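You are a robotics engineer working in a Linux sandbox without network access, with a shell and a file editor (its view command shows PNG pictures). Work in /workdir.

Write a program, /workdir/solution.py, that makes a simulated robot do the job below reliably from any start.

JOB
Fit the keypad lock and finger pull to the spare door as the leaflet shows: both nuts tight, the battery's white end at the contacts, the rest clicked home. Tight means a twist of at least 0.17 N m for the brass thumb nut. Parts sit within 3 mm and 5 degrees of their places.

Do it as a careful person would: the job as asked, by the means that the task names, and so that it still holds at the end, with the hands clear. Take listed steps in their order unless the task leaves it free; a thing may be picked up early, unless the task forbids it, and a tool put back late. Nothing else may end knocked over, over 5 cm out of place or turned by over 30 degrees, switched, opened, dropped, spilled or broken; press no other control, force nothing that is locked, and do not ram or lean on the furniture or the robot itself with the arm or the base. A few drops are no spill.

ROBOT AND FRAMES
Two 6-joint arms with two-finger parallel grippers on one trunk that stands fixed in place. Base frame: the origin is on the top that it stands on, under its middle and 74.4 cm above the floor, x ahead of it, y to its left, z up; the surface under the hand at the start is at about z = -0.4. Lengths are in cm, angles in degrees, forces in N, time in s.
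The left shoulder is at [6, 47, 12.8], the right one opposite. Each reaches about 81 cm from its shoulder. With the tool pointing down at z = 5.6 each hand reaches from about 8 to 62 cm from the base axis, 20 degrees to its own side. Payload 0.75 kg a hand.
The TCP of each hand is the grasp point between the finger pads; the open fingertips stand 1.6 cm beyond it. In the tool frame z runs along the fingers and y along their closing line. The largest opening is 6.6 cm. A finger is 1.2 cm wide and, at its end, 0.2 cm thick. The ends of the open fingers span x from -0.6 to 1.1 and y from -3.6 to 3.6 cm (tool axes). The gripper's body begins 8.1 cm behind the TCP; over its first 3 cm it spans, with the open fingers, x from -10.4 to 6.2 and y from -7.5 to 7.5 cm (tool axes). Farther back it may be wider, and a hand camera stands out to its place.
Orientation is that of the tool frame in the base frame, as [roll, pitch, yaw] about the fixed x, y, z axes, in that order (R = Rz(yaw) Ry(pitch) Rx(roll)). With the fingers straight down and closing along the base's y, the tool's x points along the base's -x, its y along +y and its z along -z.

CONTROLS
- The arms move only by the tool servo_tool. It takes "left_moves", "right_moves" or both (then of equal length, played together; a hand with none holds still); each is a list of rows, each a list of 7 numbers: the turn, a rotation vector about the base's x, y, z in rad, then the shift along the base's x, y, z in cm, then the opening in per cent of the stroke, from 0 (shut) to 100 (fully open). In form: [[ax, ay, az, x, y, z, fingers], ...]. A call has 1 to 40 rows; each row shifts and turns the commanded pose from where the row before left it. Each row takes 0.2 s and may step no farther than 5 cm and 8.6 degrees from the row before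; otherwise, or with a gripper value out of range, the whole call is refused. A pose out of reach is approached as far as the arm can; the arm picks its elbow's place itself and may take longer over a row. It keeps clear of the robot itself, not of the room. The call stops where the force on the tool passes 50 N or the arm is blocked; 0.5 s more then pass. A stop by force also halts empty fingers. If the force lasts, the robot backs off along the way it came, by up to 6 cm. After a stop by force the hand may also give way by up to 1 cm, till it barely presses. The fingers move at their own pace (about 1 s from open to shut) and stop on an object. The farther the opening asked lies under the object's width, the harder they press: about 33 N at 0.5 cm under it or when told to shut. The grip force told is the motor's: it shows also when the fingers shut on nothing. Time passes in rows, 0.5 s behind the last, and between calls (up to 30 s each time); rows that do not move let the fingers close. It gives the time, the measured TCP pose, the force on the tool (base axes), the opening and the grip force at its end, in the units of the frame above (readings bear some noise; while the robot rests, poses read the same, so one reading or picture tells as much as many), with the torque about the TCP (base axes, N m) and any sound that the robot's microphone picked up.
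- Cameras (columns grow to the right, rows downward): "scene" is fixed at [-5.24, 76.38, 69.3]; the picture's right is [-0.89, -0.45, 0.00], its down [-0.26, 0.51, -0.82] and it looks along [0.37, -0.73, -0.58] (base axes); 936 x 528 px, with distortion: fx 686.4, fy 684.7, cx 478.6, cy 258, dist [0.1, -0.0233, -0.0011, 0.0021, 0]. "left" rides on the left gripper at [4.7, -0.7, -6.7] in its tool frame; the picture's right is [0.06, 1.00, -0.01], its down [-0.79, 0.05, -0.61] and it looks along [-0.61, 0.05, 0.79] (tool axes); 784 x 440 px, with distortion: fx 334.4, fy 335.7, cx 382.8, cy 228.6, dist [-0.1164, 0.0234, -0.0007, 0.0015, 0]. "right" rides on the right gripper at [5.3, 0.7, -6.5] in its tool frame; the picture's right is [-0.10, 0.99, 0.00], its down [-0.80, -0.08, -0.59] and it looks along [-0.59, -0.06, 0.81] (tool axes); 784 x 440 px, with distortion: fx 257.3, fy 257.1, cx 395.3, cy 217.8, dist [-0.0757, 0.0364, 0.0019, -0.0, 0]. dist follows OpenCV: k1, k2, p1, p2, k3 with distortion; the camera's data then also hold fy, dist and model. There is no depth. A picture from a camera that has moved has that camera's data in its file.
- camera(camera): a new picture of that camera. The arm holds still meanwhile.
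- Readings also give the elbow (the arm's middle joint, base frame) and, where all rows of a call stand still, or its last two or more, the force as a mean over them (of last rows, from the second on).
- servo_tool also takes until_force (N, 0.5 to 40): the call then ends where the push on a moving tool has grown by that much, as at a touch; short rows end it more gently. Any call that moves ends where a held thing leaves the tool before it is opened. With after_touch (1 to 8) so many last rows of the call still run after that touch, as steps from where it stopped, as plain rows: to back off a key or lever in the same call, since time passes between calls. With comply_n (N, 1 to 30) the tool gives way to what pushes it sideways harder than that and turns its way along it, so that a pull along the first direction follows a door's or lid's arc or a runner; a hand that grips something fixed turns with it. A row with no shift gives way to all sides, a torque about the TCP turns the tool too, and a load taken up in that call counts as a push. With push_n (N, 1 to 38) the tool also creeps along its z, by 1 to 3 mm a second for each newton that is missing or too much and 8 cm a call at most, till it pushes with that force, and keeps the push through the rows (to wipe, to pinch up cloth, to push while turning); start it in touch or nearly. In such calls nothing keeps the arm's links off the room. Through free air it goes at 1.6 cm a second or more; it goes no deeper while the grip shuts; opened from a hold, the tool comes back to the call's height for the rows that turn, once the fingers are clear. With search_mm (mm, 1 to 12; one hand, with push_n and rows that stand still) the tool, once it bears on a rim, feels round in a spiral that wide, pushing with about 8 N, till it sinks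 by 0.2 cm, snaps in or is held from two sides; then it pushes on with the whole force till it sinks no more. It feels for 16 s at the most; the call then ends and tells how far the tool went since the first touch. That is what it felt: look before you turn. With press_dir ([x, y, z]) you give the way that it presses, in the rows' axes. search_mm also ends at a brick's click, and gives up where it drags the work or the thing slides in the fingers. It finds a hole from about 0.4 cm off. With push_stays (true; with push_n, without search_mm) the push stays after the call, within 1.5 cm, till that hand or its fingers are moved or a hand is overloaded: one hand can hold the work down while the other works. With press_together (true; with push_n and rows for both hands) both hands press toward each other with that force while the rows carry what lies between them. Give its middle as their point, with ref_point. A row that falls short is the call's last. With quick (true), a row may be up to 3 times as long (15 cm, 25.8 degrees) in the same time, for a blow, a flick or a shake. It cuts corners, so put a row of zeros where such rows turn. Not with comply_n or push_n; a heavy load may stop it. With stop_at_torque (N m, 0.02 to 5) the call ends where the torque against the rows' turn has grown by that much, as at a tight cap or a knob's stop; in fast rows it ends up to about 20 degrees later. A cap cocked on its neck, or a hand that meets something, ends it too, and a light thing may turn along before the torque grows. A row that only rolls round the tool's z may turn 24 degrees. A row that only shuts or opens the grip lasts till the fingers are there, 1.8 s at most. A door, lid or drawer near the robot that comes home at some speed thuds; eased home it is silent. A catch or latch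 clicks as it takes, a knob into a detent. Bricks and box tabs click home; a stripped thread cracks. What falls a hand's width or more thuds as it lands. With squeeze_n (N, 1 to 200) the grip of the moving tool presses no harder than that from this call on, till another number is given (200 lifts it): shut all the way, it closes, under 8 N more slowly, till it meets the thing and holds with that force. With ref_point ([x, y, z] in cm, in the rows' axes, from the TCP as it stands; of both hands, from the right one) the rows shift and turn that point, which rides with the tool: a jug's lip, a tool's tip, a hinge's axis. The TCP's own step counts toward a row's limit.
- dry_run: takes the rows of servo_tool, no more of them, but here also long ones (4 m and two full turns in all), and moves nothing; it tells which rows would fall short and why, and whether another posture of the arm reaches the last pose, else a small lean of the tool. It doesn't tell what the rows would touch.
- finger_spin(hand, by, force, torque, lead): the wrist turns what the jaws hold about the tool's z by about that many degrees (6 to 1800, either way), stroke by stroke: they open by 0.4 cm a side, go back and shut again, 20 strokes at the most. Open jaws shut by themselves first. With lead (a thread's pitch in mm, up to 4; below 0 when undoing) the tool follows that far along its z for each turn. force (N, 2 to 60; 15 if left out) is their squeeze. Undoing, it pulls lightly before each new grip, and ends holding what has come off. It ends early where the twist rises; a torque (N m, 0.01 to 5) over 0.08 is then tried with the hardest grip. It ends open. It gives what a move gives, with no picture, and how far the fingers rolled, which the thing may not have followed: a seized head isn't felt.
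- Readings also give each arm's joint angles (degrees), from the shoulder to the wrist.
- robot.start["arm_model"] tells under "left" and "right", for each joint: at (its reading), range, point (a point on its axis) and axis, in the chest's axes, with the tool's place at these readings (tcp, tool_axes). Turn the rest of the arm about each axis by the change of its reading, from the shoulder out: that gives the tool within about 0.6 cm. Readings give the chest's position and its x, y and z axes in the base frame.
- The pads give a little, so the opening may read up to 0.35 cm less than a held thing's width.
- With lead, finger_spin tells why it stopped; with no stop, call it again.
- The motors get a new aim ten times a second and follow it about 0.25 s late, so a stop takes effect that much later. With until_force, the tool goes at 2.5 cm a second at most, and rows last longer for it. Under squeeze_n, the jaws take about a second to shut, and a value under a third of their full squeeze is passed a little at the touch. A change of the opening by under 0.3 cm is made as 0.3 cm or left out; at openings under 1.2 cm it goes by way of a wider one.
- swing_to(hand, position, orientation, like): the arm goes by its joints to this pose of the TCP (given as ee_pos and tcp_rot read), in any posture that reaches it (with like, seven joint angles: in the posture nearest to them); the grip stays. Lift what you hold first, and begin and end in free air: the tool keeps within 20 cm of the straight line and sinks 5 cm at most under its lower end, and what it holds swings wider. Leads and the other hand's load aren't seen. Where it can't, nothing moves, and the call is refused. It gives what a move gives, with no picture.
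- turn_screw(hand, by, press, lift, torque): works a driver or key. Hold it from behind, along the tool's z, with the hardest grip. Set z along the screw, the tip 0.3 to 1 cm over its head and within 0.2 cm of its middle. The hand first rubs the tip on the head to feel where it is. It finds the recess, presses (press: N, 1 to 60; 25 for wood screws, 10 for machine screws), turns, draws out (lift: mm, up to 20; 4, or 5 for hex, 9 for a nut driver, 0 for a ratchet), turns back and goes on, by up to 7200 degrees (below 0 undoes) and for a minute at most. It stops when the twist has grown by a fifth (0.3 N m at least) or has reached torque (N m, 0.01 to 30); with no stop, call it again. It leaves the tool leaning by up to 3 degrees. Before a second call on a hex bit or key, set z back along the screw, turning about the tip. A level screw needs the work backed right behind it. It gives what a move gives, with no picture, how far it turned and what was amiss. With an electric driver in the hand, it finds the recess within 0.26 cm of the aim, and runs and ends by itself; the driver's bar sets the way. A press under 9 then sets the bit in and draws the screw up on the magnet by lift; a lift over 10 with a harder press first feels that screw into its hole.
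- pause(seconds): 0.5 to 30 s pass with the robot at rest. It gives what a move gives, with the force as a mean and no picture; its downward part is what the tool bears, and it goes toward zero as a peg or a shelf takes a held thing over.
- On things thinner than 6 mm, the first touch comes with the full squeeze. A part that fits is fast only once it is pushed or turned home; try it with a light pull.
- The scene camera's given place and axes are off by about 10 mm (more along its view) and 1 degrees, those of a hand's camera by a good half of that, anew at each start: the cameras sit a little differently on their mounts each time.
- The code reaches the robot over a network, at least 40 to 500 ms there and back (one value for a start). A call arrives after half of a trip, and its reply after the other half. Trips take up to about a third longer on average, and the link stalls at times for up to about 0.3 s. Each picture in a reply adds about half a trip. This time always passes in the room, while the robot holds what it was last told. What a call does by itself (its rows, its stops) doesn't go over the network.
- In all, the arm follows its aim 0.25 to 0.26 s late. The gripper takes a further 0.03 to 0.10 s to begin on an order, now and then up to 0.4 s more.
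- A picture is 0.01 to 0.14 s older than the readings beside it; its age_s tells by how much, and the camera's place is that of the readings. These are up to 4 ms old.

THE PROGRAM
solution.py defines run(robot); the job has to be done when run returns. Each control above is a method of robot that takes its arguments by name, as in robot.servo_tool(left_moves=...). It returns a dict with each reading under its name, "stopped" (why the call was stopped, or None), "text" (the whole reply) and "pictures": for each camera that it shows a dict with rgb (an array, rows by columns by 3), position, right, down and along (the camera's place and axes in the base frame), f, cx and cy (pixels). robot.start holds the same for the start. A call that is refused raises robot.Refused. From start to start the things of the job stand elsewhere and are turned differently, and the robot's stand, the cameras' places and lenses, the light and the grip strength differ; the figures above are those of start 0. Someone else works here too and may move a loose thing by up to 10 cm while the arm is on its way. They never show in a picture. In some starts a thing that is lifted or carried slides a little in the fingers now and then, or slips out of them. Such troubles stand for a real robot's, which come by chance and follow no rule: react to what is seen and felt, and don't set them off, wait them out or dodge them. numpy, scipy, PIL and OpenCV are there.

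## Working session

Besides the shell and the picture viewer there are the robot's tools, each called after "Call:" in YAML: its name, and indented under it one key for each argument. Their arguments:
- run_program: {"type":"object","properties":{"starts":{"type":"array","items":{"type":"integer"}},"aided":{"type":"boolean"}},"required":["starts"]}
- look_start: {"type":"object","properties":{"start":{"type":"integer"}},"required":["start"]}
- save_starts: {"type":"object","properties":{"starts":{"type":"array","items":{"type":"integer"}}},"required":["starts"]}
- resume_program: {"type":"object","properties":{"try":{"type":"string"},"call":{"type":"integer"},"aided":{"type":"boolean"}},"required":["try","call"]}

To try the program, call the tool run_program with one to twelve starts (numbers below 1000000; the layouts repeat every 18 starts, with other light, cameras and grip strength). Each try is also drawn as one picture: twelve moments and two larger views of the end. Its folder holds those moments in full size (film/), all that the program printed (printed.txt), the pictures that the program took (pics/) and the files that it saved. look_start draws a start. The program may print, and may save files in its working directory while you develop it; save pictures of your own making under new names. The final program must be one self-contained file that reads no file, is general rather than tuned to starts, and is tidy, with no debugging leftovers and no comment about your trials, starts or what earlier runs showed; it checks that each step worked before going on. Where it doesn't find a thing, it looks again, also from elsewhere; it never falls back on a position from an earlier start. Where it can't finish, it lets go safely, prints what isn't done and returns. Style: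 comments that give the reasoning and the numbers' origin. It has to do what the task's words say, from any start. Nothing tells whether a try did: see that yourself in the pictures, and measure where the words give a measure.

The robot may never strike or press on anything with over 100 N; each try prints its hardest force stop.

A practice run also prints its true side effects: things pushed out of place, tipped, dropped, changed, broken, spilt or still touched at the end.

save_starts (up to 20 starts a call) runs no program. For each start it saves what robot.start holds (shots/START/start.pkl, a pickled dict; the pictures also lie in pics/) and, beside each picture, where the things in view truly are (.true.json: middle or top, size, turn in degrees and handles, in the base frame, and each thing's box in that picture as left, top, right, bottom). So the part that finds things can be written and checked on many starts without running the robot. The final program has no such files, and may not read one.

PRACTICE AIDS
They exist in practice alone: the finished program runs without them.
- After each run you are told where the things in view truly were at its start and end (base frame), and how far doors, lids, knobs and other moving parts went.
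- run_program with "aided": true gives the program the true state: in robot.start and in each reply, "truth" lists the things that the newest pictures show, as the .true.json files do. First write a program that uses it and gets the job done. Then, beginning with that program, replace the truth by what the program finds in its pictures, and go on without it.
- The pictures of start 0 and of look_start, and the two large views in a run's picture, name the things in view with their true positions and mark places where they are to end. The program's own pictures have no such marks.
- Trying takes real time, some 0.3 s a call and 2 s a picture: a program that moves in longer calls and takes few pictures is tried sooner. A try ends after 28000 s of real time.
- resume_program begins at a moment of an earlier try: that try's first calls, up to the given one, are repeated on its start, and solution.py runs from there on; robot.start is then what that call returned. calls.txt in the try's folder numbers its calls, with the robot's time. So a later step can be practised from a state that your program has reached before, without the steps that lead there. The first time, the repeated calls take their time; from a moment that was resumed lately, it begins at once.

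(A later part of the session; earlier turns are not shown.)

```bash
cd /workdir; ls; wc -l src/*.py dev/*.py
```

```text
dev
pics
runs
shots
solution.py
src
start0
   135 src/a_geom.py
   238 src/b_shapes.py
   215 src/c_vision.py
   209 src/d_world.py
   137 src/e_motion.py
   131 src/f_plan.py
   247 src/g_hands.py
   180 src/h_job.py
     8 dev/build.py
    14 dev/e1.py
    34 dev/hook.py
    28 dev/kin0.py
    17 dev/layouts.py
    56 dev/lib.py
   135 dev/meas.py
    17 dev/mont.py
    15 dev/t1.py
    32 dev/t10.py
    10 dev/t11.py
    19 dev/t12.py
    18 dev/t13.py
     8 dev/t14.py
    11 dev/t15.py
    12 dev/t16.py
    13 dev/t17.py
    28 dev/t2.py
    29 dev/t3.py
    16 dev/t4.py
    20 dev/t5.py
    25 dev/t6.py
     6 dev/t7.py
    33 dev/t8.py
    32 dev/t9.py
    36 dev/x0.py
  2164 total
```

```bash
cd /workdir; cat src/a_geom.py src/b_shapes.py
```

```text
from functools import lru_cache, partial
from itertools import accumulate, product
from typing import NamedTuple

import cv2
import numpy as np
from scipy.linalg import block_diag
from scipy.ndimage import gaussian_filter1d
from scipy.spatial.transform import Rotation

# ------------------------------------------------------------------------------------------
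# Poses: 4 x 4 matrices in cm. A small change of pose is a twist (turn in rad, shift in cm).
# ------------------------------------------------------------------------------------------

DEG = np.pi / 180
UP = np.array([0.0, 0.0, 1.0])


def rot(vector):
    return cv2.Rodrigues(np.asarray(vector, float))[0]


def rotvec(matrix):
    return Rotation.from_matrix(matrix).as_rotvec()


def pose(rotation, position):
    out = np.eye(4)
    out[:3, :3], out[:3, 3] = rotation, position
    return out


def at(x=0.0, y=0.0, z=0.0, yaw=0.0):
    """A level pose."""
    c, s = np.cos(yaw), np.sin(yaw)
    return np.array([[c, -s, 0, x], [s, c, 0, y], [0, 0, 1, z], [0, 0, 0, 1.0]])


def inv(T):
    return pose(T[:3, :3].T, -T[:3, :3].T @ T[:3, 3])


def place(T, points):
    return np.asarray(points) @ T[:3, :3].T + T[:3, 3]


def yaw_of(T):
    return np.arctan2(T[1, 0], T[0, 0])


def wrap(angle, period=2 * np.pi):
    return (angle + period / 2) % period - period / 2


def from_twist(twist):
    return pose(rot(twist[:3]), twist[3:6])


def to_twist(T):
    return np.r_[rotvec(T[:3, :3]), T[:3, 3]]


def adjoint(T):
    """Takes a twist given in the frame T into the frame that T is given in."""
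    out = np.zeros((6, 6))
    out[:3, :3] = out[3:, 3:] = T[:3, :3]
    x, y, z = T[:3, 3]
    out[3:, :3] = np.array([[0, -z, y], [z, 0, -x], [-y, x, 0]]) @ T[:3, :3]
    return out


def norm(vectors):
    return np.linalg.norm(vectors, axis=-1)


def unit(vectors):
    return vectors / np.maximum(norm(vectors), 1e-9)[..., None]


# ------------------------------------------------------------------------------------------
# The arm. The lengths are those of robot.start["arm_model"], with its fixed third joint left
# out: waist, shoulder, elbow, forearm roll, wrist pitch, wrist roll.
# ------------------------------------------------------------------------------------------

SIDE = {"left": 1, "right": -1}
SHOULDER = {hand: np.array([6.0, 47.0 * side, 12.8]) for hand, side in SIDE.items()}
UPPER_ARM = np.array([5.955, 0.0, 30.0])
FOREARM, HAND = 30.0, 19.97
JOINT_LOW = np.array([-175, -104, 2, -175, -105, -175]) * DEG
JOINT_HIGH = np.array([175, 70, 178, 175, 126, 175]) * DEG
FLANGE_TO_TOOL = np.array([[0, 0, 1], [0, 1, 0], [-1, 0, 0.0]])
DOWN = pose(np.diag([-1.0, 1, -1]), [0, 0, 0])  # fingers down, the camera looking along +x


def forward(hand, q):
    """The tool's pose, the six joint axes and a point on each axis."""
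    side = SIDE[hand]
    waist = rot([0, 0, -side * q[0]])
    upper = waist @ rot([0, q[1], 0])
    fore = upper @ rot([0, q[2] - np.pi / 2, 0]) @ rot([-side * q[3], 0, 0])
    flange = fore @ rot([0, q[4], 0]) @ rot([-side * q[5], 0, 0])
    shoulder = SHOULDER[hand]
    elbow = shoulder + upper @ UPPER_ARM
    wrist = elbow + FOREARM * fore[:, 0]
    axes = np.array([-side * UP, waist[:, 1], waist[:, 1],
                     -side * fore[:, 0], fore[:, 1], -side * flange[:, 0]])
    points = np.array([shoulder, shoulder, elbow, wrist, wrist, wrist])
    return pose(flange @ FLANGE_TO_TOOL, wrist + HAND * flange[:, 0]), axes, points


def jacobian(hand, q):
    """The tool's twist, in its own frame, for a turn of each joint."""
    tool, axes, points = forward(hand, q)
    R = tool[:3, :3]
    return np.hstack([axes @ R, np.cross(axes, tool[:3, 3] - points) @ R]).T


def inverse(hand, tool):
    """Joint angles with the elbow up and the wrist bent down; None beyond the arm's length."""
    side = SIDE[hand]
    reach = tool[:3, 3] - HAND * tool[:3, 2] - SHOULDER[hand]
    upper, span = norm(UPPER_ARM), norm(reach)
    if not 1.0 < span < upper + FOREARM:
        return None
    heading = np.arctan2(reach[1], reach[0])
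    crook = np.arctan2(UPPER_ARM[0], UPPER_ARM[2])
    shoulder = (np.arctan2(norm(reach[:2]), reach[2]) - crook
                - np.arccos((upper**2 + span**2 - FOREARM**2) / (2 * upper * span)))
    elbow = np.pi + crook - np.arccos((upper**2 + FOREARM**2 - span**2) / (2 * upper * FOREARM))
    fore = rot([0, 0, heading]) @ rot([0, shoulder + elbow - np.pi / 2, 0])
    M = fore.T @ tool[:3, :3] @ FLANGE_TO_TOOL.T
    return np.array([-side * heading, shoulder, elbow, -side * np.arctan2(M[1, 0], -M[2, 0]),
                     np.arccos(np.clip(M[0, 0], -1, 1)), -side * np.arctan2(M[0, 1], M[0, 2])])


# ------------------------------------------------------------------------------------------
# Shapes. Every thing is a few upright convex prisms. Its edges are rows of
# [point (3), tangent (3), outward direction (3), shade, length, stretch]: the picture is more
# of that shade inside the edge than outside, and a stretch is one straight side or one circle.
# ------------------------------------------------------------------------------------------

DARK, LIGHT, BLUE, BRASS, RED, GREEN, ANY = range(7)
# Mixes of red, green and blue. Those of the colours are nought on greys, so shadows drop out.
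SHADES = np.array([[-1 / 3] * 3, [1 / 3] * 3, [-1, 0, 1], [0.5, 0.5, -1], [1, -1, 0],
                   [-0.8, 1, -0.2], [0, 0, 0]], np.float32)


def rect(length, width, x=0.0, y=0.0):
    return np.array([[1, -1], [1, 1], [-1, 1], [-1, -1]]) * [length / 2, width / 2] + [x, y]


def disc(diameter, x=0.0, y=0.0, sides=24):
    """A polygon whose sides touch the circle."""
    angles = (np.arange(sides) + 0.5) * 2 * np.pi / sides
    return np.c_[np.cos(angles), np.sin(angles)] * diameter / 2 / np.cos(np.pi / sides) + [x, y]


def walls(polygon):
    """The sides of an anticlockwise polygon and their outward normals."""
    sides = np.roll(polygon, -1, axis=0) - polygon
    return sides, unit(sides[:, ::-1] * [1, -1])


def line(start, end, outward, shade, step=0.3):
    start, end = np.asarray(start, float), np.asarray(end, float)
    length = norm(end - start)
    count = max(1, int(length / step + 0.437))
    rows = np.empty((count, 12))
    rows[:, :3] = start + np.outer((np.arange(count) + 1) / (count + 1), end - start)
    rows[:, 3:] = *((end - start) / length), *outward, shade, length / (count + 1), 0
    rows[0, 11] = 1
    return rows


def rim(polygon, height, shade, step=0.3, keep=None):
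    """The edges round a polygon; each side may lie at a height of its own."""
    sides, normals = walls(polygon)
    heights = np.broadcast_to(height, len(polygon))
    keep = np.ones(len(polygon), bool) if keep is None else np.asarray(keep, bool)
    if len(polygon) > 8:
        zeros = np.zeros(len(polygon))
        rows = np.c_[polygon + sides / 2, heights, unit(sides), zeros, normals, zeros,
                     zeros + shade, norm(sides), zeros][keep]
        rows[::6, 11] = 1
        return rows
    return np.vstack([np.empty((0, 12))] + [
        line([*corner, z], [*(corner + side), z], [*normal, 0], shade, step)
        for corner, side, normal, z, kept in zip(polygon, sides, normals, heights, keep) if kept])


def facing(polygon, eye):
    return ((eye[:2] - polygon) * walls(polygon)[1]).sum(1) > 0


def silhouette(polygon, low, high, eye, shade, step=0.3, foot=True):
    """The outline of a prism seen from above and aside."""
    front = facing(polygon, eye)
    normals = walls(polygon)[1]
    rows = [rim(polygon, np.where(front, low, high), shade, step, foot | ~front)]
    for i in np.flatnonzero(front != np.roll(front, 1)):
        outward = [*(normals[i] + normals[i - 1]), 0]
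        rows.append(line([*polygon[i], low], [*polygon[i], high], outward, shade, step))
    return np.vstack(rows)


def floor_seen(polygon, low, high, eye, shade):
    """The outline of what shows of a pit's floor: near walls by their top, far ones by the foot."""
    near = facing(polygon, eye)
    rows = rim(polygon, np.where(near, high, low), shade)
    rays = rows[:, :3] - eye
    normals = walls(polygon)[1]
    keep = np.ones(len(rows), bool)
    for z in (low, high):
        hits = eye[:2] + rays[:, :2] * ((z - eye[2]) / rays[:, 2:])
        keep &= (hits @ normals.T - (polygon * normals).sum(1)).max(1) < 0.01
    return rows[keep]


def hidden(points, eye, solids, margin=-0.03):
    """Which points lie behind one of the prisms (polygon, low, high), grown by the margin."""
    out = np.zeros(len(points), bool)
    for polygon, low, high in solids:
        normals = walls(polygon)[1]
        faces = np.vstack([np.c_[normals, np.zeros(len(normals))], UP, -UP])
        room = np.r_[(polygon * normals).sum(1), high, -low] + margin - faces @ eye
        rate = (points - eye) @ faces.T + 1e-12
        crossing = room / rate
        enter = np.where(rate < 0, crossing, 0).max(1)
        leave = np.where(rate > 0, crossing, 1).min(1)
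        out |= np.maximum(enter, 0) < np.minimum(leave, 1)
    return out


# The sizes below are the kit's, measured from many close pictures. A part's frame has its origin
# in the middle of its underside and x along its length, toward the end that goes away from the
# robot on the leaflet. Of each: solids; face, the height of its most telling edges; period, the
# turn after which it looks the same; cell, the grain in cm at which it is sought.


class Door:
    """The origin is the middle of the slot, on the top face; the lock goes on the +y side."""
    name, face, period, cell = "door", 0.0, 2 * np.pi, 0.5
    HEIGHT, THICK, LOCK_Y, STUD_X, STUD_TOP = 4.0, 1.8, 7.4, 6.62, 2.0
    leaf, slot, label = rect(36, 37.05, 0, -5.025), rect(9.36, 2.35), rect(5.24, 7.46, 10, -11.52)
    clamps = [(rect(2.4, 3.8, x, 14.6), 0, 0.38) for x in (-13, 13)]
    blocks = [(rect(2.4, 2.9, x, 15.05), -4, 0) for x in (-13, 13)]
    battens = [(rect(3.6, 44, x, -5), -4, -1.8) for x in (-13, 13)]
    hinges = [(rect(5, 0.6, x, -23.85), -1.3, -0.3) for x in (-12, 12)]
    studs = [(rect(0.6, 0.6, x, 7.4), 0, 2.0) for x in (-STUD_X, STUD_X)]
    solids = [(leaf, -THICK, 0)] + clamps + blocks + battens + hinges + studs

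    def edges(self, eye):
        rows = [rim(self.slot, 0, DARK, 0.4), rim(self.label, 0, LIGHT, 0.5),
                rim(self.leaf, 0, ANY, 1.2)]
        rows += [rim(top, high, DARK, 0.5, ~facing(top, eye)) for top, _, high in self.clamps]
        rows = np.vstack(rows)
        return rows[~hidden(rows[:, :3], eye, self.clamps + self.blocks)]


class Pull:
    name, face, period, cell = "finger pull", 2.0, np.pi, 0.25
    flange, body = (rect(10.2, 3.16), 1.65, 2.0), (rect(9.3, 2.2), 0, 1.65)
    solids = [flange, body]

    def edges(self, eye):
        rows = np.vstack([silhouette(*self.flange, eye, BLUE), silhouette(*self.body, eye, BLUE),
                          rim(rect(8.66, 1.8), 2.0, DARK)])
        return rows[~hidden(rows[:, :3], eye, [self.flange])]


class Plate:
    name, face, period, cell = "lock plate", 1.3, 2 * np.pi, 0.2
    TOP, FRAME_X, SPINDLE_X = 1.0, 1.83, -3.43
    body, frame = (rect(16.8, 5.04), 0, TOP), (rect(5.58, 3.36, FRAME_X), TOP, 1.57)
    contacts = (rect(0.3, 2.1, 4.42), TOP, 2.4)
    spindle = (rect(0.69, 0.69, SPINDLE_X), TOP, 4.38)
    solids = [(rect(17.4, 5.6), 0, 0.2), body, frame, contacts, spindle]

    def edges(self, eye):
        rows = np.vstack([silhouette(*self.frame, eye, DARK), silhouette(*self.spindle, eye, BRASS),
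                          floor_seen(rect(4.98, 2.77, self.FRAME_X), self.TOP, 1.57, eye, LIGHT),
                          rim(self.body[0], self.TOP, ANY, 0.7)]
                         + [rim(disc(0.75, side * Door.STUD_X, 0, 12), self.TOP, DARK)
                            for side in (-1, 1)])
        return rows[~hidden(rows[:, :3], eye, [self.contacts, self.spindle])]


class Nut:
    name, face, period, cell = "thumb nut", 1.2, 0.0, 0.15
    solids = [(disc(2.45), 0, 1.25)]

    def edges(self, eye):
        return np.vstack([silhouette(*self.solids[0], eye, BRASS), rim(disc(0.66), 1.25, DARK)])


class Battery:
    """A green block with a white band on top at its +x end, and two terminals beyond that."""
    name, face, period, cell = "battery", 1.75, 2 * np.pi, 0.2
    BAND = 0.95
    body = (rect(4.45, 2.6, -0.175), 0, 1.75)
    solids = [body]

    def edges(self, eye):
        rows = silhouette(*self.body, eye, GREEN, 0.2)
        rows = rows[rows[:, 0] < np.where(rows[:, 2] > 1.7, self.BAND, 2.0)]
        return np.vstack([rows, rim(rect(1.1, 2.5, 1.5), 1.75, LIGHT, 0.15, (1, 1, 0, 1)),
                          line([self.BAND, -1.2, 1.75], [self.BAND, 1.2, 1.75], [1, 0, 0], GREEN)])


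class Cover:
    name, face, period, cell = "keypad cover", 3.0, 2 * np.pi, 0.25
    TOP = 2.9
    body = (rect(17.4, 5.56), 0, TOP)
    solids = [body]
    marks = np.vstack([rim(rect(1.425, 1.224, 1.273 + 1.862 * i, 1.561 * j), 3.045, LIGHT, 0.7)
                       for i in range(4) for j in (-1, 0, 1)]
                      + [rim(disc(1.38, -3.45), TOP, ANY)])

    def edges(self, eye):
        return np.vstack([self.marks, silhouette(*self.body, eye, DARK, 0.4)])


class Knob:
    """The keyway runs along x."""
    name, face, period, cell = "knob", 2.5, np.pi, 0.1
    solids = [(disc(3.1), 0, 2.5)]

    def edges(self, eye):
        return np.vstack([silhouette(*self.solids[0], eye, ANY, 0.5, foot=False),
                          rim(disc(3.04), 2.5, ANY, keep=facing(disc(3.04), eye)),
                          rim(rect(0.86, 0.25), 2.5, DARK, 0.08)])


class Key:
    """Only its red bow shows, in the stand as in the knob."""
    name, face, period, cell = "key", 3.0, np.pi, 0.15
    solids = [(rect(2.35, 0.5), 1.75, 3.85)]

    def edges(self, eye):
        return silhouette(*self.solids[0], eye, RED, 0.15)


class Stand:
    name, face, period, cell = "key stand", 1.8, np.pi / 2, 0.2
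    KEY_FOOT = 0.7
    solids = [(rect(4.4, 4.4), 0, 1.8)]

    def edges(self, eye):
        return silhouette(*self.solids[0], eye, BRASS)


DOOR, PULL, PLATE, NUT, BATTERY = Door(), Pull(), Plate(), Nut(), Battery()
COVER, KNOB, KEY, STAND = Cover(), Knob(), Key(), Stand()

TIP = 1.58  # the fingertips' z in the tool frame
# Corners of one finger: x, y outward from its pad, z.
FINGER = np.array([[-0.15, -0.02, 1.6], [0.9, -0.02, 1.6], [-0.15, 0.3, 1.6], [0.9, 0.3, 1.6],
                   [1.4, 0.2, -0.9], [1.4, 1.5, -0.9], [-1.7, 0.4, -2.4], [-1.7, 2.0, -2.4],
                   [2.1, 0.6, -4], [2.1, 3.8, -4], [-3.6, 0.9, -8], [-3.6, 3.8, -8]])


def finger_edges(width):
    rows = []
    for side in (1, -1):
        tip_a, tip_b, back, flank, front = (
            np.array([[-0.13, -0.01, 1.55], [0.85, 0, 1.57], [-1.59, 0.396, -2.4],
                      [0.85, 0.172, 1.57], [1.33, 1.271, -0.9]]) + [0, width / 2, 0]) * [1, side, 1]
        rows += [line(tip_a, tip_b, [0, -side, 1], DARK, 0.12),
                 line(tip_a, back, [-1, -side, 0], DARK, 0.2),
                 line(flank, front, [1, 0, 0], DARK, 0.2)]
    return np.vstack(rows)
```

```bash
cd /workdir; cat src/c_vision.py src/d_world.py
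```

```text
# ------------------------------------------------------------------------------------------
# Pictures: seeking a shape by the directions of its edges, and fitting it to a part of a pixel.
# ------------------------------------------------------------------------------------------

FAINT = 0.008  # the least edge, as a share of the picture's middle brightness for each pixel


class View:
    """One picture of a hand's camera, with the arm's readings at that moment."""

    def __init__(self, hand, picture, joints, width, holding=()):
        self.hand, self.joints, self.width, self.lens = hand, joints, width, picture
        self.holding = holding  # (shape, its pose in the tool's frame), if any
        image = np.asarray(picture["rgb"], np.float32)
        # The upper part is mostly bench or door, both grey: it sets brightness and colour cast.
        self.image = image / np.maximum(np.median(image[:200:3, ::3], axis=(0, 1)), 30)
        self.clear = np.zeros(image.shape[:2], np.uint8)
        self.clear[4:-4, 4:-4] = 1

    def project(self, points):
        lens = self.lens
        depth = np.maximum(points[..., 2], 0.1)
        x, y = points[..., 0] / depth, points[..., 1] / depth
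        k1, k2, p1, p2, k3 = lens.get("dist", np.zeros(5))
        r = np.minimum(x * x + y * y, 5)
        gain = 1 + r * (k1 + r * (k2 + r * k3))
        u = (x * gain + 2 * p1 * x * y + p2 * (r + 2 * x * x)) * lens["f"] + lens["cx"]
        v = (y * gain + p1 * (r + 2 * y * y) + 2 * p2 * x * y) * lens.get("fy", lens["f"])
        return np.stack([u, v + lens["cy"]], -1)

    def blot(self, mask, corners):
        """Clears from the mask what a convex body covers (its corners in the camera's frame)."""
        points = np.vstack([(corners + share * (corners[:, None] - corners)).reshape(-1, 3)
                            for share in (0.25, 0.5)] + [corners])
        points = points[points[:, 2] > 0.5]
        if len(points):
            pixels = np.clip(self.project(points), -2e4, 2e4).astype(np.int32)
            cv2.fillConvexPoly(mask, cv2.convexHull(pixels), 0)
            cv2.polylines(mask, [cv2.convexHull(pixels)], True, 0, 5)

    def blot_fingers(self, mount):
        for side in (1, -1):
            corners = (FINGER + [0, self.width / 2, 0]) * [1, side, 1]
            self.blot(self.clear, place(inv(mount), corners))

    def shows(self, pixels):
        columns, rows = np.clip(pixels, 0, np.array(self.clear.shape[::-1]) - 1).astype(int).T
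        return self.clear[rows, columns] > 0

    def edge_offsets(self, pixels, normals, spans, shades, reach):
        """How far along each normal the picture's edge lies, and how strong it is."""
        steps = np.arange(-reach - 2, reach + 2.01, 0.5)
        grid = (pixels[:, None, None] + normals[:, None, None] * steps[:, None, None]
                + spans[:, None, None] * np.linspace(-0.4, 0.4, 5)[:, None])
        grid = grid.reshape(len(pixels), -1, 2).astype(np.float32)
        cuts = cv2.remap(self.image, grid, None, cv2.INTER_CUBIC, borderMode=cv2.BORDER_REPLICATE)
        cuts = cuts.reshape(len(pixels), len(steps), 5, 3).mean(2)
        fall = -2 * gaussian_filter1d(cuts, 1.5, axis=1, order=1, mode="nearest")
        fall = np.where((shades == ANY)[:, None], norm(fall) / np.sqrt(3),
                        np.einsum("ndc,nc->nd", fall, SHADES[shades]))
        peak = (fall >= np.roll(fall, 1, 1)) & (fall >= np.roll(fall, -1, 1)) & (abs(steps) <= reach)
        best = np.clip(np.argmax(peak * fall / (1 + (steps / reach)**2), 1), 1, len(steps) - 2)
        each = np.arange(len(pixels))
        before, top, after = fall[each, best - 1], fall[each, best], fall[each, best + 1]
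        offsets = steps[best] + 0.25 * (before - after) / np.minimum(before - 2 * top + after, -1e-9)
        strengths = top * peak[each, best]
        return np.where(strengths > FAINT, offsets, 0), np.where(strengths > FAINT, strengths, 0)

    def equations(self, T, rows, reach):
        """Weighted rows [slope to T's twist, offset] of the edges in view, and which agree."""
        stretch = np.cumsum(rows[:, 11]).astype(int)
        shown = self.shows(self.project(place(T, rows[:, :3])))
        if not shown.any():
            return np.zeros((0, 7)), np.zeros(0, bool)
        rows, stretch = rows[shown], stretch[shown]
        points = place(T, rows[:, :3])
        pixels = self.project(points)
        slopes = np.stack([self.project(points + 0.01 * axis) - pixels for axis in T[:3, :3].T], 2)
        slopes /= 0.01
        tangents = np.einsum("nij,nj->ni", slopes, rows[:, 3:6])
        normals = unit(tangents[:, ::-1] * [1, -1])
        normals *= np.sign(np.einsum("ni,nij,nj->n", normals, slopes, rows[:, 6:9]))[:, None]
        offsets, strengths = self.edge_offsets(pixels, normals, tangents * rows[:, 10:11],
                                               rows[:, 9].astype(int), reach)
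        slopes = np.einsum("ni,nij->nj", normals, slopes)
        # Besides the grain, a whole stretch may be off together: by blur (0.2 px) and by rounded
        # edges and the error of the size (0.015 cm).
        bias = np.hypot(0.2, 0.015 * norm(slopes))
        weights = np.minimum(1, strengths / (4 * FAINT))
        weights /= 1 + offsets**2 / (bias**2 + (reach / 4)**2)
        weights /= 0.3**2 + np.bincount(stretch)[stretch] * bias**2
        table = np.c_[np.cross(rows[:, :3], slopes), slopes, offsets] * np.sqrt(weights)[:, None]
        return table, (strengths > 0) & (abs(offsets) < 0.3 + 2 * bias)


class Fit:
    """The pose, in the camera's frame, at which edges(view, pose) lie best on the pictures.

    doubt: how far each part of the twist may be from the start. Afterwards root @ twist - target
    is the misfit, in sigmas, that the pictures alone give a pose near it; share is the part of
    the edges in view that agree, and count their number.
    """

    def __init__(self, views, edges, start, doubt, reaches):
        self.pose = start
        prior = np.diag(1 / np.asarray(doubt, float))
        for reach in reaches:
            tables, agree = zip(*[view.equations(self.pose, edges(view, self.pose), reach)
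                                  for view in views])
            table = np.linalg.qr(np.vstack(tables + (np.zeros((7, 7)),)), mode="r")[:6]
            self.root = table[:, :6]
            pull_back = prior @ to_twist(inv(self.pose) @ start)
            step = np.linalg.lstsq(np.vstack([self.root, prior]), np.r_[table[:, 6], pull_back],
                                   rcond=None)[0]
            self.pose = self.pose @ from_twist(step)
            self.target = table[:, 6] - self.root @ step
        agree = np.concatenate(agree)
        self.count, self.share = int(agree.sum()), agree.sum() / max(len(agree), 1)


def find_mount(views, stated):
    """The camera's pose on the tool, from the fingers: its stated place may be 2 cm off."""
    steps = np.arange(-3, 3.1, 0.2)
    shifts = np.stack(np.meshgrid(steps, steps, steps), -1).reshape(-1, 1, 3)
    scores = -0.5 * len(views) * norm(shifts[:, 0])
    for view in views:
        rows = finger_edges(view.width)[::2]
        grey = cv2.GaussianBlur(view.image.mean(2), (0, 0), 2)
        outward = unit(rows[:, 6:9]) * 0.2
        for sign in (1, -1):
            points = place(inv(stated), rows[:, :3] + sign * outward) - shifts @ stated[:3, :3]
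            shade = cv2.remap(grey, view.project(points).astype(np.float32), None, cv2.INTER_LINEAR,
                              borderMode=cv2.BORDER_REPLICATE)
            scores = scores + sign * np.minimum(shade, 1).sum(1)
    start = inv(at(*shifts[scores.argmax(), 0]) @ stated)
    return Fit(views, lambda view, _: finger_edges(view.width), start, [0.4 * DEG] * 3 + [0.5] * 3,
               (16, 12, 12, 8, 8, 4, 3, 2, 2))


class PlanView:
    """A picture laid out on a level plane, with how strongly each cell is an edge of each kind."""
    WAYS = 16

    def __init__(self, view, mask, camera, height, low, high, cell):
        self.eye, self.height, self.low, self.cell = camera[:3, 3], height, low, cell
        x, y = np.mgrid[low[0]:high[0]:cell, low[1]:high[1]:cell].astype(np.float32)
        points = place(inv(camera).astype(np.float32), np.stack([x, y, 0 * x + height], -1))
        pixels = view.project(points).astype(np.float32)
        blur = max(0.6, 0.5 * cell * view.lens["f"] / max(self.eye[2] - height, 5))
        image = cv2.remap(cv2.GaussianBlur(view.image, (0, 0), blur), pixels, None, cv2.INTER_LINEAR)
        self.shown = cv2.erode(cv2.remap(mask, pixels, None, cv2.INTER_NEAREST), None)
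        self.slopes = [cv2.Sobel(image, -1, 0, 1) / -8, cv2.Sobel(image, -1, 1, 0) / -8]
        self.falls, self.maps = {}, {}

    def response(self, shade, way):
        if shade not in self.falls:
            x, y = (slope @ SHADES[LIGHT if shade == ANY else shade] for slope in self.slopes)
            size = np.hypot(x, y) + 1e-6
            self.falls[shade] = x / size, y / size, size / (size + (0.02 if shade == ANY else 0.04))
        if (shade, way) not in self.maps:
            x, y, strength = self.falls[shade]
            angle = way * 2 * np.pi / self.WAYS
            along = x * float(np.cos(angle)) + y * float(np.sin(angle))
            along = abs(along) if shade == ANY else np.maximum(along, 0)
            sharp = along * along * along * strength
            # A cell's leeway; and what cannot be seen counts a little more than bare bench.
            self.maps[shade, way] = np.where(self.shown, 0.3 * sharp + 0.7 * cv2.dilate(sharp, None),
                                             np.float32(0.15))
        return self.maps[shade, way]

    def match(self, shape, T, cells):
        """The best score of the shape within so many cells of the pose T, and the pose there."""
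        rows = shape.edges(place(inv(T), self.eye))
        rows = rows[::1 + len(rows) // 90]
        rays = [place(T, rows[:, :3] + 0.01 * step) - self.eye
                for step in (0, rows[:, 3:6], rows[:, 6:9])]
        points, ahead, out = (self.eye[:2] + ray[:, :2] * (self.height - self.eye[2]) / ray[:, 2:]
                              for ray in rays)
        normals = (ahead - points)[:, ::-1] * [1, -1]
        normals *= np.sign((normals * (out - points)).sum(1))[:, None]
        ways = np.round(np.arctan2(normals[:, 1], normals[:, 0]) * self.WAYS / (2 * np.pi))
        corners = np.round((points - self.low) / self.cell).astype(int) - cells
        size = 2 * cells + 1
        total = np.zeros((size, size), np.float32)
        for (i, j), shade, way in zip(corners.tolist(), rows[:, 9].astype(int).tolist(),
                                      (ways.astype(int) % self.WAYS).tolist()):
            window = self.response(shade, way)[max(i, 0):i + size, max(j, 0):j + size]
            if window.shape == total.shape:
                total += window
        best = np.array(np.unravel_index(total.argmax(), total.shape))
        return total.max() / len(rows), at(*(best - cells) * self.cell) @ T


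def seek(view, mask, camera, shape, centre, radius, spread=np.pi):
    """Likely (score, pose) of a shape round a level pose, the best first."""
    size = max(norm(polygon).max() for polygon, _, _ in shape.solids)
    margin = radius + size + 4
    plan = PlanView(view, mask, camera, centre[2, 3] + shape.face, centre[:2, 3] - margin,
                    centre[:2, 3] + margin, shape.cell)
    spread = min(spread, shape.period / 2)
    turns = int(2 * spread * size / (3 * shape.cell)) + 1
    yaws = ((np.arange(turns) + 0.5) / turns * 2 - 1) * spread
    # A thing looks the same only while it is seen from much the same side: so go tile by tile.
    tiles = int(np.ceil(radius / (0.2 * (camera[2, 3] - centre[2, 3]))))
    middles = ((np.arange(tiles) + 0.5) / tiles * 2 - 1) * radius
    cells = int(radius / tiles / shape.cell) + 1
    found = []
    for T in (at(x, y) @ centre for x in middles for y in middles):
        i, j = ((T[:2, 3] - plan.low) / shape.cell).astype(int)
        steep = norm(T[:2, 3] - camera[:2, 3]) < 2 * (camera[2, 3] - centre[2, 3])
        if steep and plan.shown[i - cells:i + cells, j - cells:j + cells].any():
            found += [plan.match(shape, T @ at(yaw=yaw), cells) for yaw in yaws]
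    return sorted(found, key=lambda item: -item[0])


# ------------------------------------------------------------------------------------------
# The world. The hands are not where the motors read them, by up to 6 degrees. But the error
# repeats: it is that of arms whose links are each set a little askew. So one least-squares fit
# to all pictures so far finds those errors together with the places of the things.
# ------------------------------------------------------------------------------------------

LINK_DOUBT = np.array([[0.5 * DEG] * 3 + [0.2] * 3] * 6 + [[0.3 * DEG] * 3 + [0.1] * 3])
LINK_DOUBT[range(1, 7), (2, 1, 1, 0, 1, 2)] = 3 * DEG  # about each joint's own axis
LINK_DOUBT = LINK_DOUBT.ravel()
VIEW_DOUBT = np.array([0.05 * DEG] * 3 + [0.015] * 3)  # what such a model leaves unexplained
COARSE_TO_FINE = (8, 6, 4, 3, 2, 2)


class Spot:
    """Where a shape stands: x, y, z and yaw on a parent spot, and how far each may be off."""

    def __init__(self, shape, parent, guess, doubt):
        self.shape, self.parent = shape, parent
        self.guess, self.doubt = np.array(guess, float), np.array(doubt, float)
        self.value = self.guess.copy()

    @property
    def pose(self):
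        return self.parent.pose @ at(*self.value) if self.parent else at(*self.value)


class World:
    def __init__(self):
        self.mounts = {}
        self.errors = {hand: np.zeros(42) for hand in SIDE}
        self.bench = Spot(None, None, [0, 0, -0.4, 0], [1e-3, 1e-3, 1, 1e-5])
        self.door = None
        self.spots = [self.bench]  # all that ever were, for their pictures still tell of the arms
        self.present = []
        self.sightings = []
        self.covariance = np.diag(self.doubts()**2)

    def doubts(self):
        return np.concatenate([LINK_DOUBT, LINK_DOUBT] + [spot.doubt for spot in self.spots])

    def add(self, shape, parent, T, doubt=(2, 2, 0.02, 0.5)):
        local = inv(parent.pose) @ T
        spot = Spot(shape, parent, [*local[:3, 3], yaw_of(local)], doubt)
        self.spots.append(spot)
        self.present.append(spot)
        self.covariance = block_diag(self.covariance, np.diag(spot.doubt**2))
        return spot

    def remove(self, spot):
        self.present = [other for other in self.present if other is not spot]

    def frames(self, hand, q):
        """The true frames of the arm's foot and six links; the last is the tool's."""
        side = SIDE[hand]
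        links = [at(*SHOULDER[hand]), at(yaw=-side * q[0]), pose(rot([0, q[1], 0]), 0),
                 pose(rot([0, q[2] - np.pi / 2, 0]), UPPER_ARM),
                 pose(rot([-side * q[3], 0, 0]), [FOREARM, 0, 0]), pose(rot([0, q[4], 0]), 0),
                 pose(rot([-side * q[5], 0, 0]) @ FLANGE_TO_TOOL, [HAND, 0, 0])]
        errors = self.errors[hand].reshape(7, 6)
        return list(accumulate((link @ from_twist(e) for link, e in zip(links, errors)), np.matmul))

    def tool(self, hand, q):
        return self.frames(hand, q)[-1]

    def camera(self, view):
        return self.tool(view.hand, view.joints) @ self.mounts[view.hand]

    def joints(self, hand, tool):
        """The joint readings at which the tool is truly at this pose; None if out of reach."""
        nominal = tool
        for _ in range(2):
            q = inverse(hand, nominal)
            if q is None:
                return None
            nominal = tool @ inv(self.tool(hand, q)) @ nominal
        for _ in range(4):
            miss = to_twist(inv(self.tool(hand, q)) @ tool)
            q = q + np.clip(np.linalg.lstsq(jacobian(hand, q), miss, rcond=1e-4)[0], -0.2, 0.2)
        return q if norm(miss[3:]) < 0.1 and all(q > JOINT_LOW) and all(q < JOINT_HIGH) else None

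    def slopes(self, hand, frames, spot):
        """How the spot's pose, as that hand's camera sees it, changes with all the unknowns."""
        out = np.zeros((6, len(self.covariance)))
        back = inv(spot.pose)
        first = 0 if hand == "left" else 42
        out[:, first:first + 42] = -np.hstack([adjoint(back @ frame) for frame in frames])
        while spot:
            first = 84 + 4 * self.spots.index(spot)
            out[:, first:first + 4] = adjoint(
                back @ spot.pose @ at(yaw=-spot.value[3]))[:, [3, 4, 5, 2]]
            spot = spot.parent
        return out

    def solve(self, latest, rounds=2, robust=True):
        """Fits everything; pictures from postures like that of the latest view count most."""
        for _ in range(rounds):
            offsets = np.concatenate([self.errors["left"], self.errors["right"]]
                                     + [spot.value - spot.guess for spot in self.spots])
            normal, slope = np.diag(self.doubts()**-2), offsets / self.doubts()**2
            known = {}
            for hand, joints, spot, fit in self.sightings:
                if id(joints) not in known:
                    known[id(joints)] = self.frames(hand, joints)
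                frames = known[id(joints)]
                in_tool = inv(frames[-1]) @ spot.pose
                misfit = fit.root @ to_twist(inv(self.mounts[hand] @ fit.pose) @ in_tool) - fit.target
                unlike = min(norm(joints - latest.joints), 1) if hand == latest.hand else 1
                blur = fit.root @ adjoint(inv(in_tool)) * VIEW_DOUBT * (1 + 3 * unlike)
                weight = np.linalg.inv(np.eye(6) + blur @ blur.T)
                if robust:  # a false sighting must not drag the rest along
                    weight /= 1 + misfit @ weight @ misfit / 16
                rows = fit.root @ self.slopes(hand, frames, spot)
                used = np.flatnonzero(rows.any(0))
                rows = rows[:, used]
                normal[np.ix_(used, used)] += rows.T @ weight @ rows
                slope[used] += rows.T @ weight @ misfit
            self.covariance = np.linalg.inv(normal)
            step = self.covariance @ slope
            self.errors["left"] -= step[:42]
            self.errors["right"] -= step[42:84]
            for spot, change in zip(self.spots, step[84:].reshape(-1, 4)):
                spot.value -= change

    def fit(self, view, shape, T, doubt, reaches=COARSE_TO_FINE, own=None):
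        """Fits a shape that is expected at T, leaving out the edges that other things hide."""
        camera = self.camera(view)
        others = [(spot.shape, spot.pose) for spot in self.present if spot is not own]
        others += [(held, camera @ inv(self.mounts[view.hand]) @ grip)
                   for held, grip in view.holding if held is not own]

        def edges(_, seen):
            eye = inv(seen)[:3, 3]
            rows = shape.edges(eye)
            for other, where in others:
                shift = inv(where) @ T
                # What a thing stands on or in touches its edges and must not count as hiding them.
                margin = -0.1 if other is DOOR or shift[2, 3] > 0.3 else 0.12
                rows = rows[~hidden(place(shift, rows[:, :3]), place(shift, eye), other.solids, margin)]
            return rows

        return Fit([view], edges, inv(camera) @ T, doubt, reaches)

    def sight(self, view, spot, T=None, reaches=COARSE_TO_FINE):
        """Fits a spot's shape in a view, with as much freedom as there is doubt about it."""
        slopes = self.slopes(view.hand, self.frames(view.hand, view.joints), spot)
        doubt = np.sqrt(np.diag(slopes @ self.covariance @ slopes.T)) + 5 * VIEW_DOUBT
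        return self.fit(view, spot.shape, spot.pose if T is None else T, doubt, reaches, spot)

    def record(self, view, spot, fit):
        self.sightings.append((view.hand, view.joints, spot, fit))

    def seek(self, view, shape, centre, radius, spread=np.pi, ignore=()):
        """Likely poses of a shape, looking past the fingers and the things already known."""
        camera, mask = self.camera(view), view.clear.copy()
        for spot in self.present:
            for polygon, low, high in spot.shape.solids:
                if spot not in ignore and spot.pose[2, 3] + high > centre[2, 3] + 0.5:
                    heights = (high,) if spot is self.door else (low, high)
                    corners = [[*xy, z] for xy in polygon[::1 + len(polygon) // 9] for z in heights]
                    view.blot(mask, place(inv(camera) @ spot.pose, corners))
        return seek(view, mask, camera, shape, centre, radius, spread)

    def find_door(self, views):
        """Finds the door, and by it the arms' errors. True if both hands have seen it well."""
        ahead = self.bench.pose @ at(34, 0, Door.HEIGHT)  # where both arms can work
        wide = (16, 12, 12) + COARSE_TO_FINE
        best = {}
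        for view in views:
            for _, T in self.seek(view, DOOR, ahead, 16, 30 * DEG)[:1]:
                fit = self.fit(view, DOOR, T, [4 * DEG] * 3 + [2] * 3, wide)
                merit = fit.count * fit.share**4
                if fit.share > 0.8 and merit > best.get(view.hand, [35])[0]:
                    best[view.hand] = merit, view, T, fit
        if len(best) < 2:
            return False
        self.door = self.add(DOOR, self.bench, best["left"][2], (5, 5, 0.05, 0.3))
        for _, view, _, fit in best.values():
            self.record(view, self.door, fit)
        self.solve(view, 4, robust=False)
        for hand, (_, first, _, _) in best.items():
            rest = [view for view in views if view.hand == hand and view is not first]
            for view in sorted(rest, key=lambda view: norm(view.joints - first.joints)):
                fit = self.sight(view, self.door, reaches=wide)
                if fit.share > 0.75 and fit.count > 30:
                    self.record(view, self.door, fit)
                    self.solve(view, robust=False)
        return True

    def candidates(self, shape, views, centre, radius, ignore=()):
        """(support, pose) of the places where the views agree on a shape, the best first."""
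        found = [self.seek(view, shape, centre, radius, ignore=ignore)[:40] for view in views]
        found = [each for each in found if each]
        if not found:
            return []
        poses = [T for each in found for _, T in each]
        places = np.array([[*T[:2, 3], yaw_of(T)] for T in poses])
        support = np.array([0.01 * score for each in found for score, _ in each])
        for each in found:
            apart = places[:, None] - [[*T[:2, 3], yaw_of(T)] for _, T in each]
            turn = wrap(apart[..., 2], shape.period) if shape.period else 0
            alike = np.exp(-(norm(apart[..., :2]) / 1.2)**2 - (turn / 0.6)**2)
            support += (alike * [max(score - 0.25, 0)**2 for score, _ in each]).max(1)
        out = []
        for i in np.argsort(-support):
            if all(norm(places[i, :2] - T[:2, 3]) > 1.2 for _, T in out):
                out.append((np.sqrt(support[i]), poses[i]))
        return out
```

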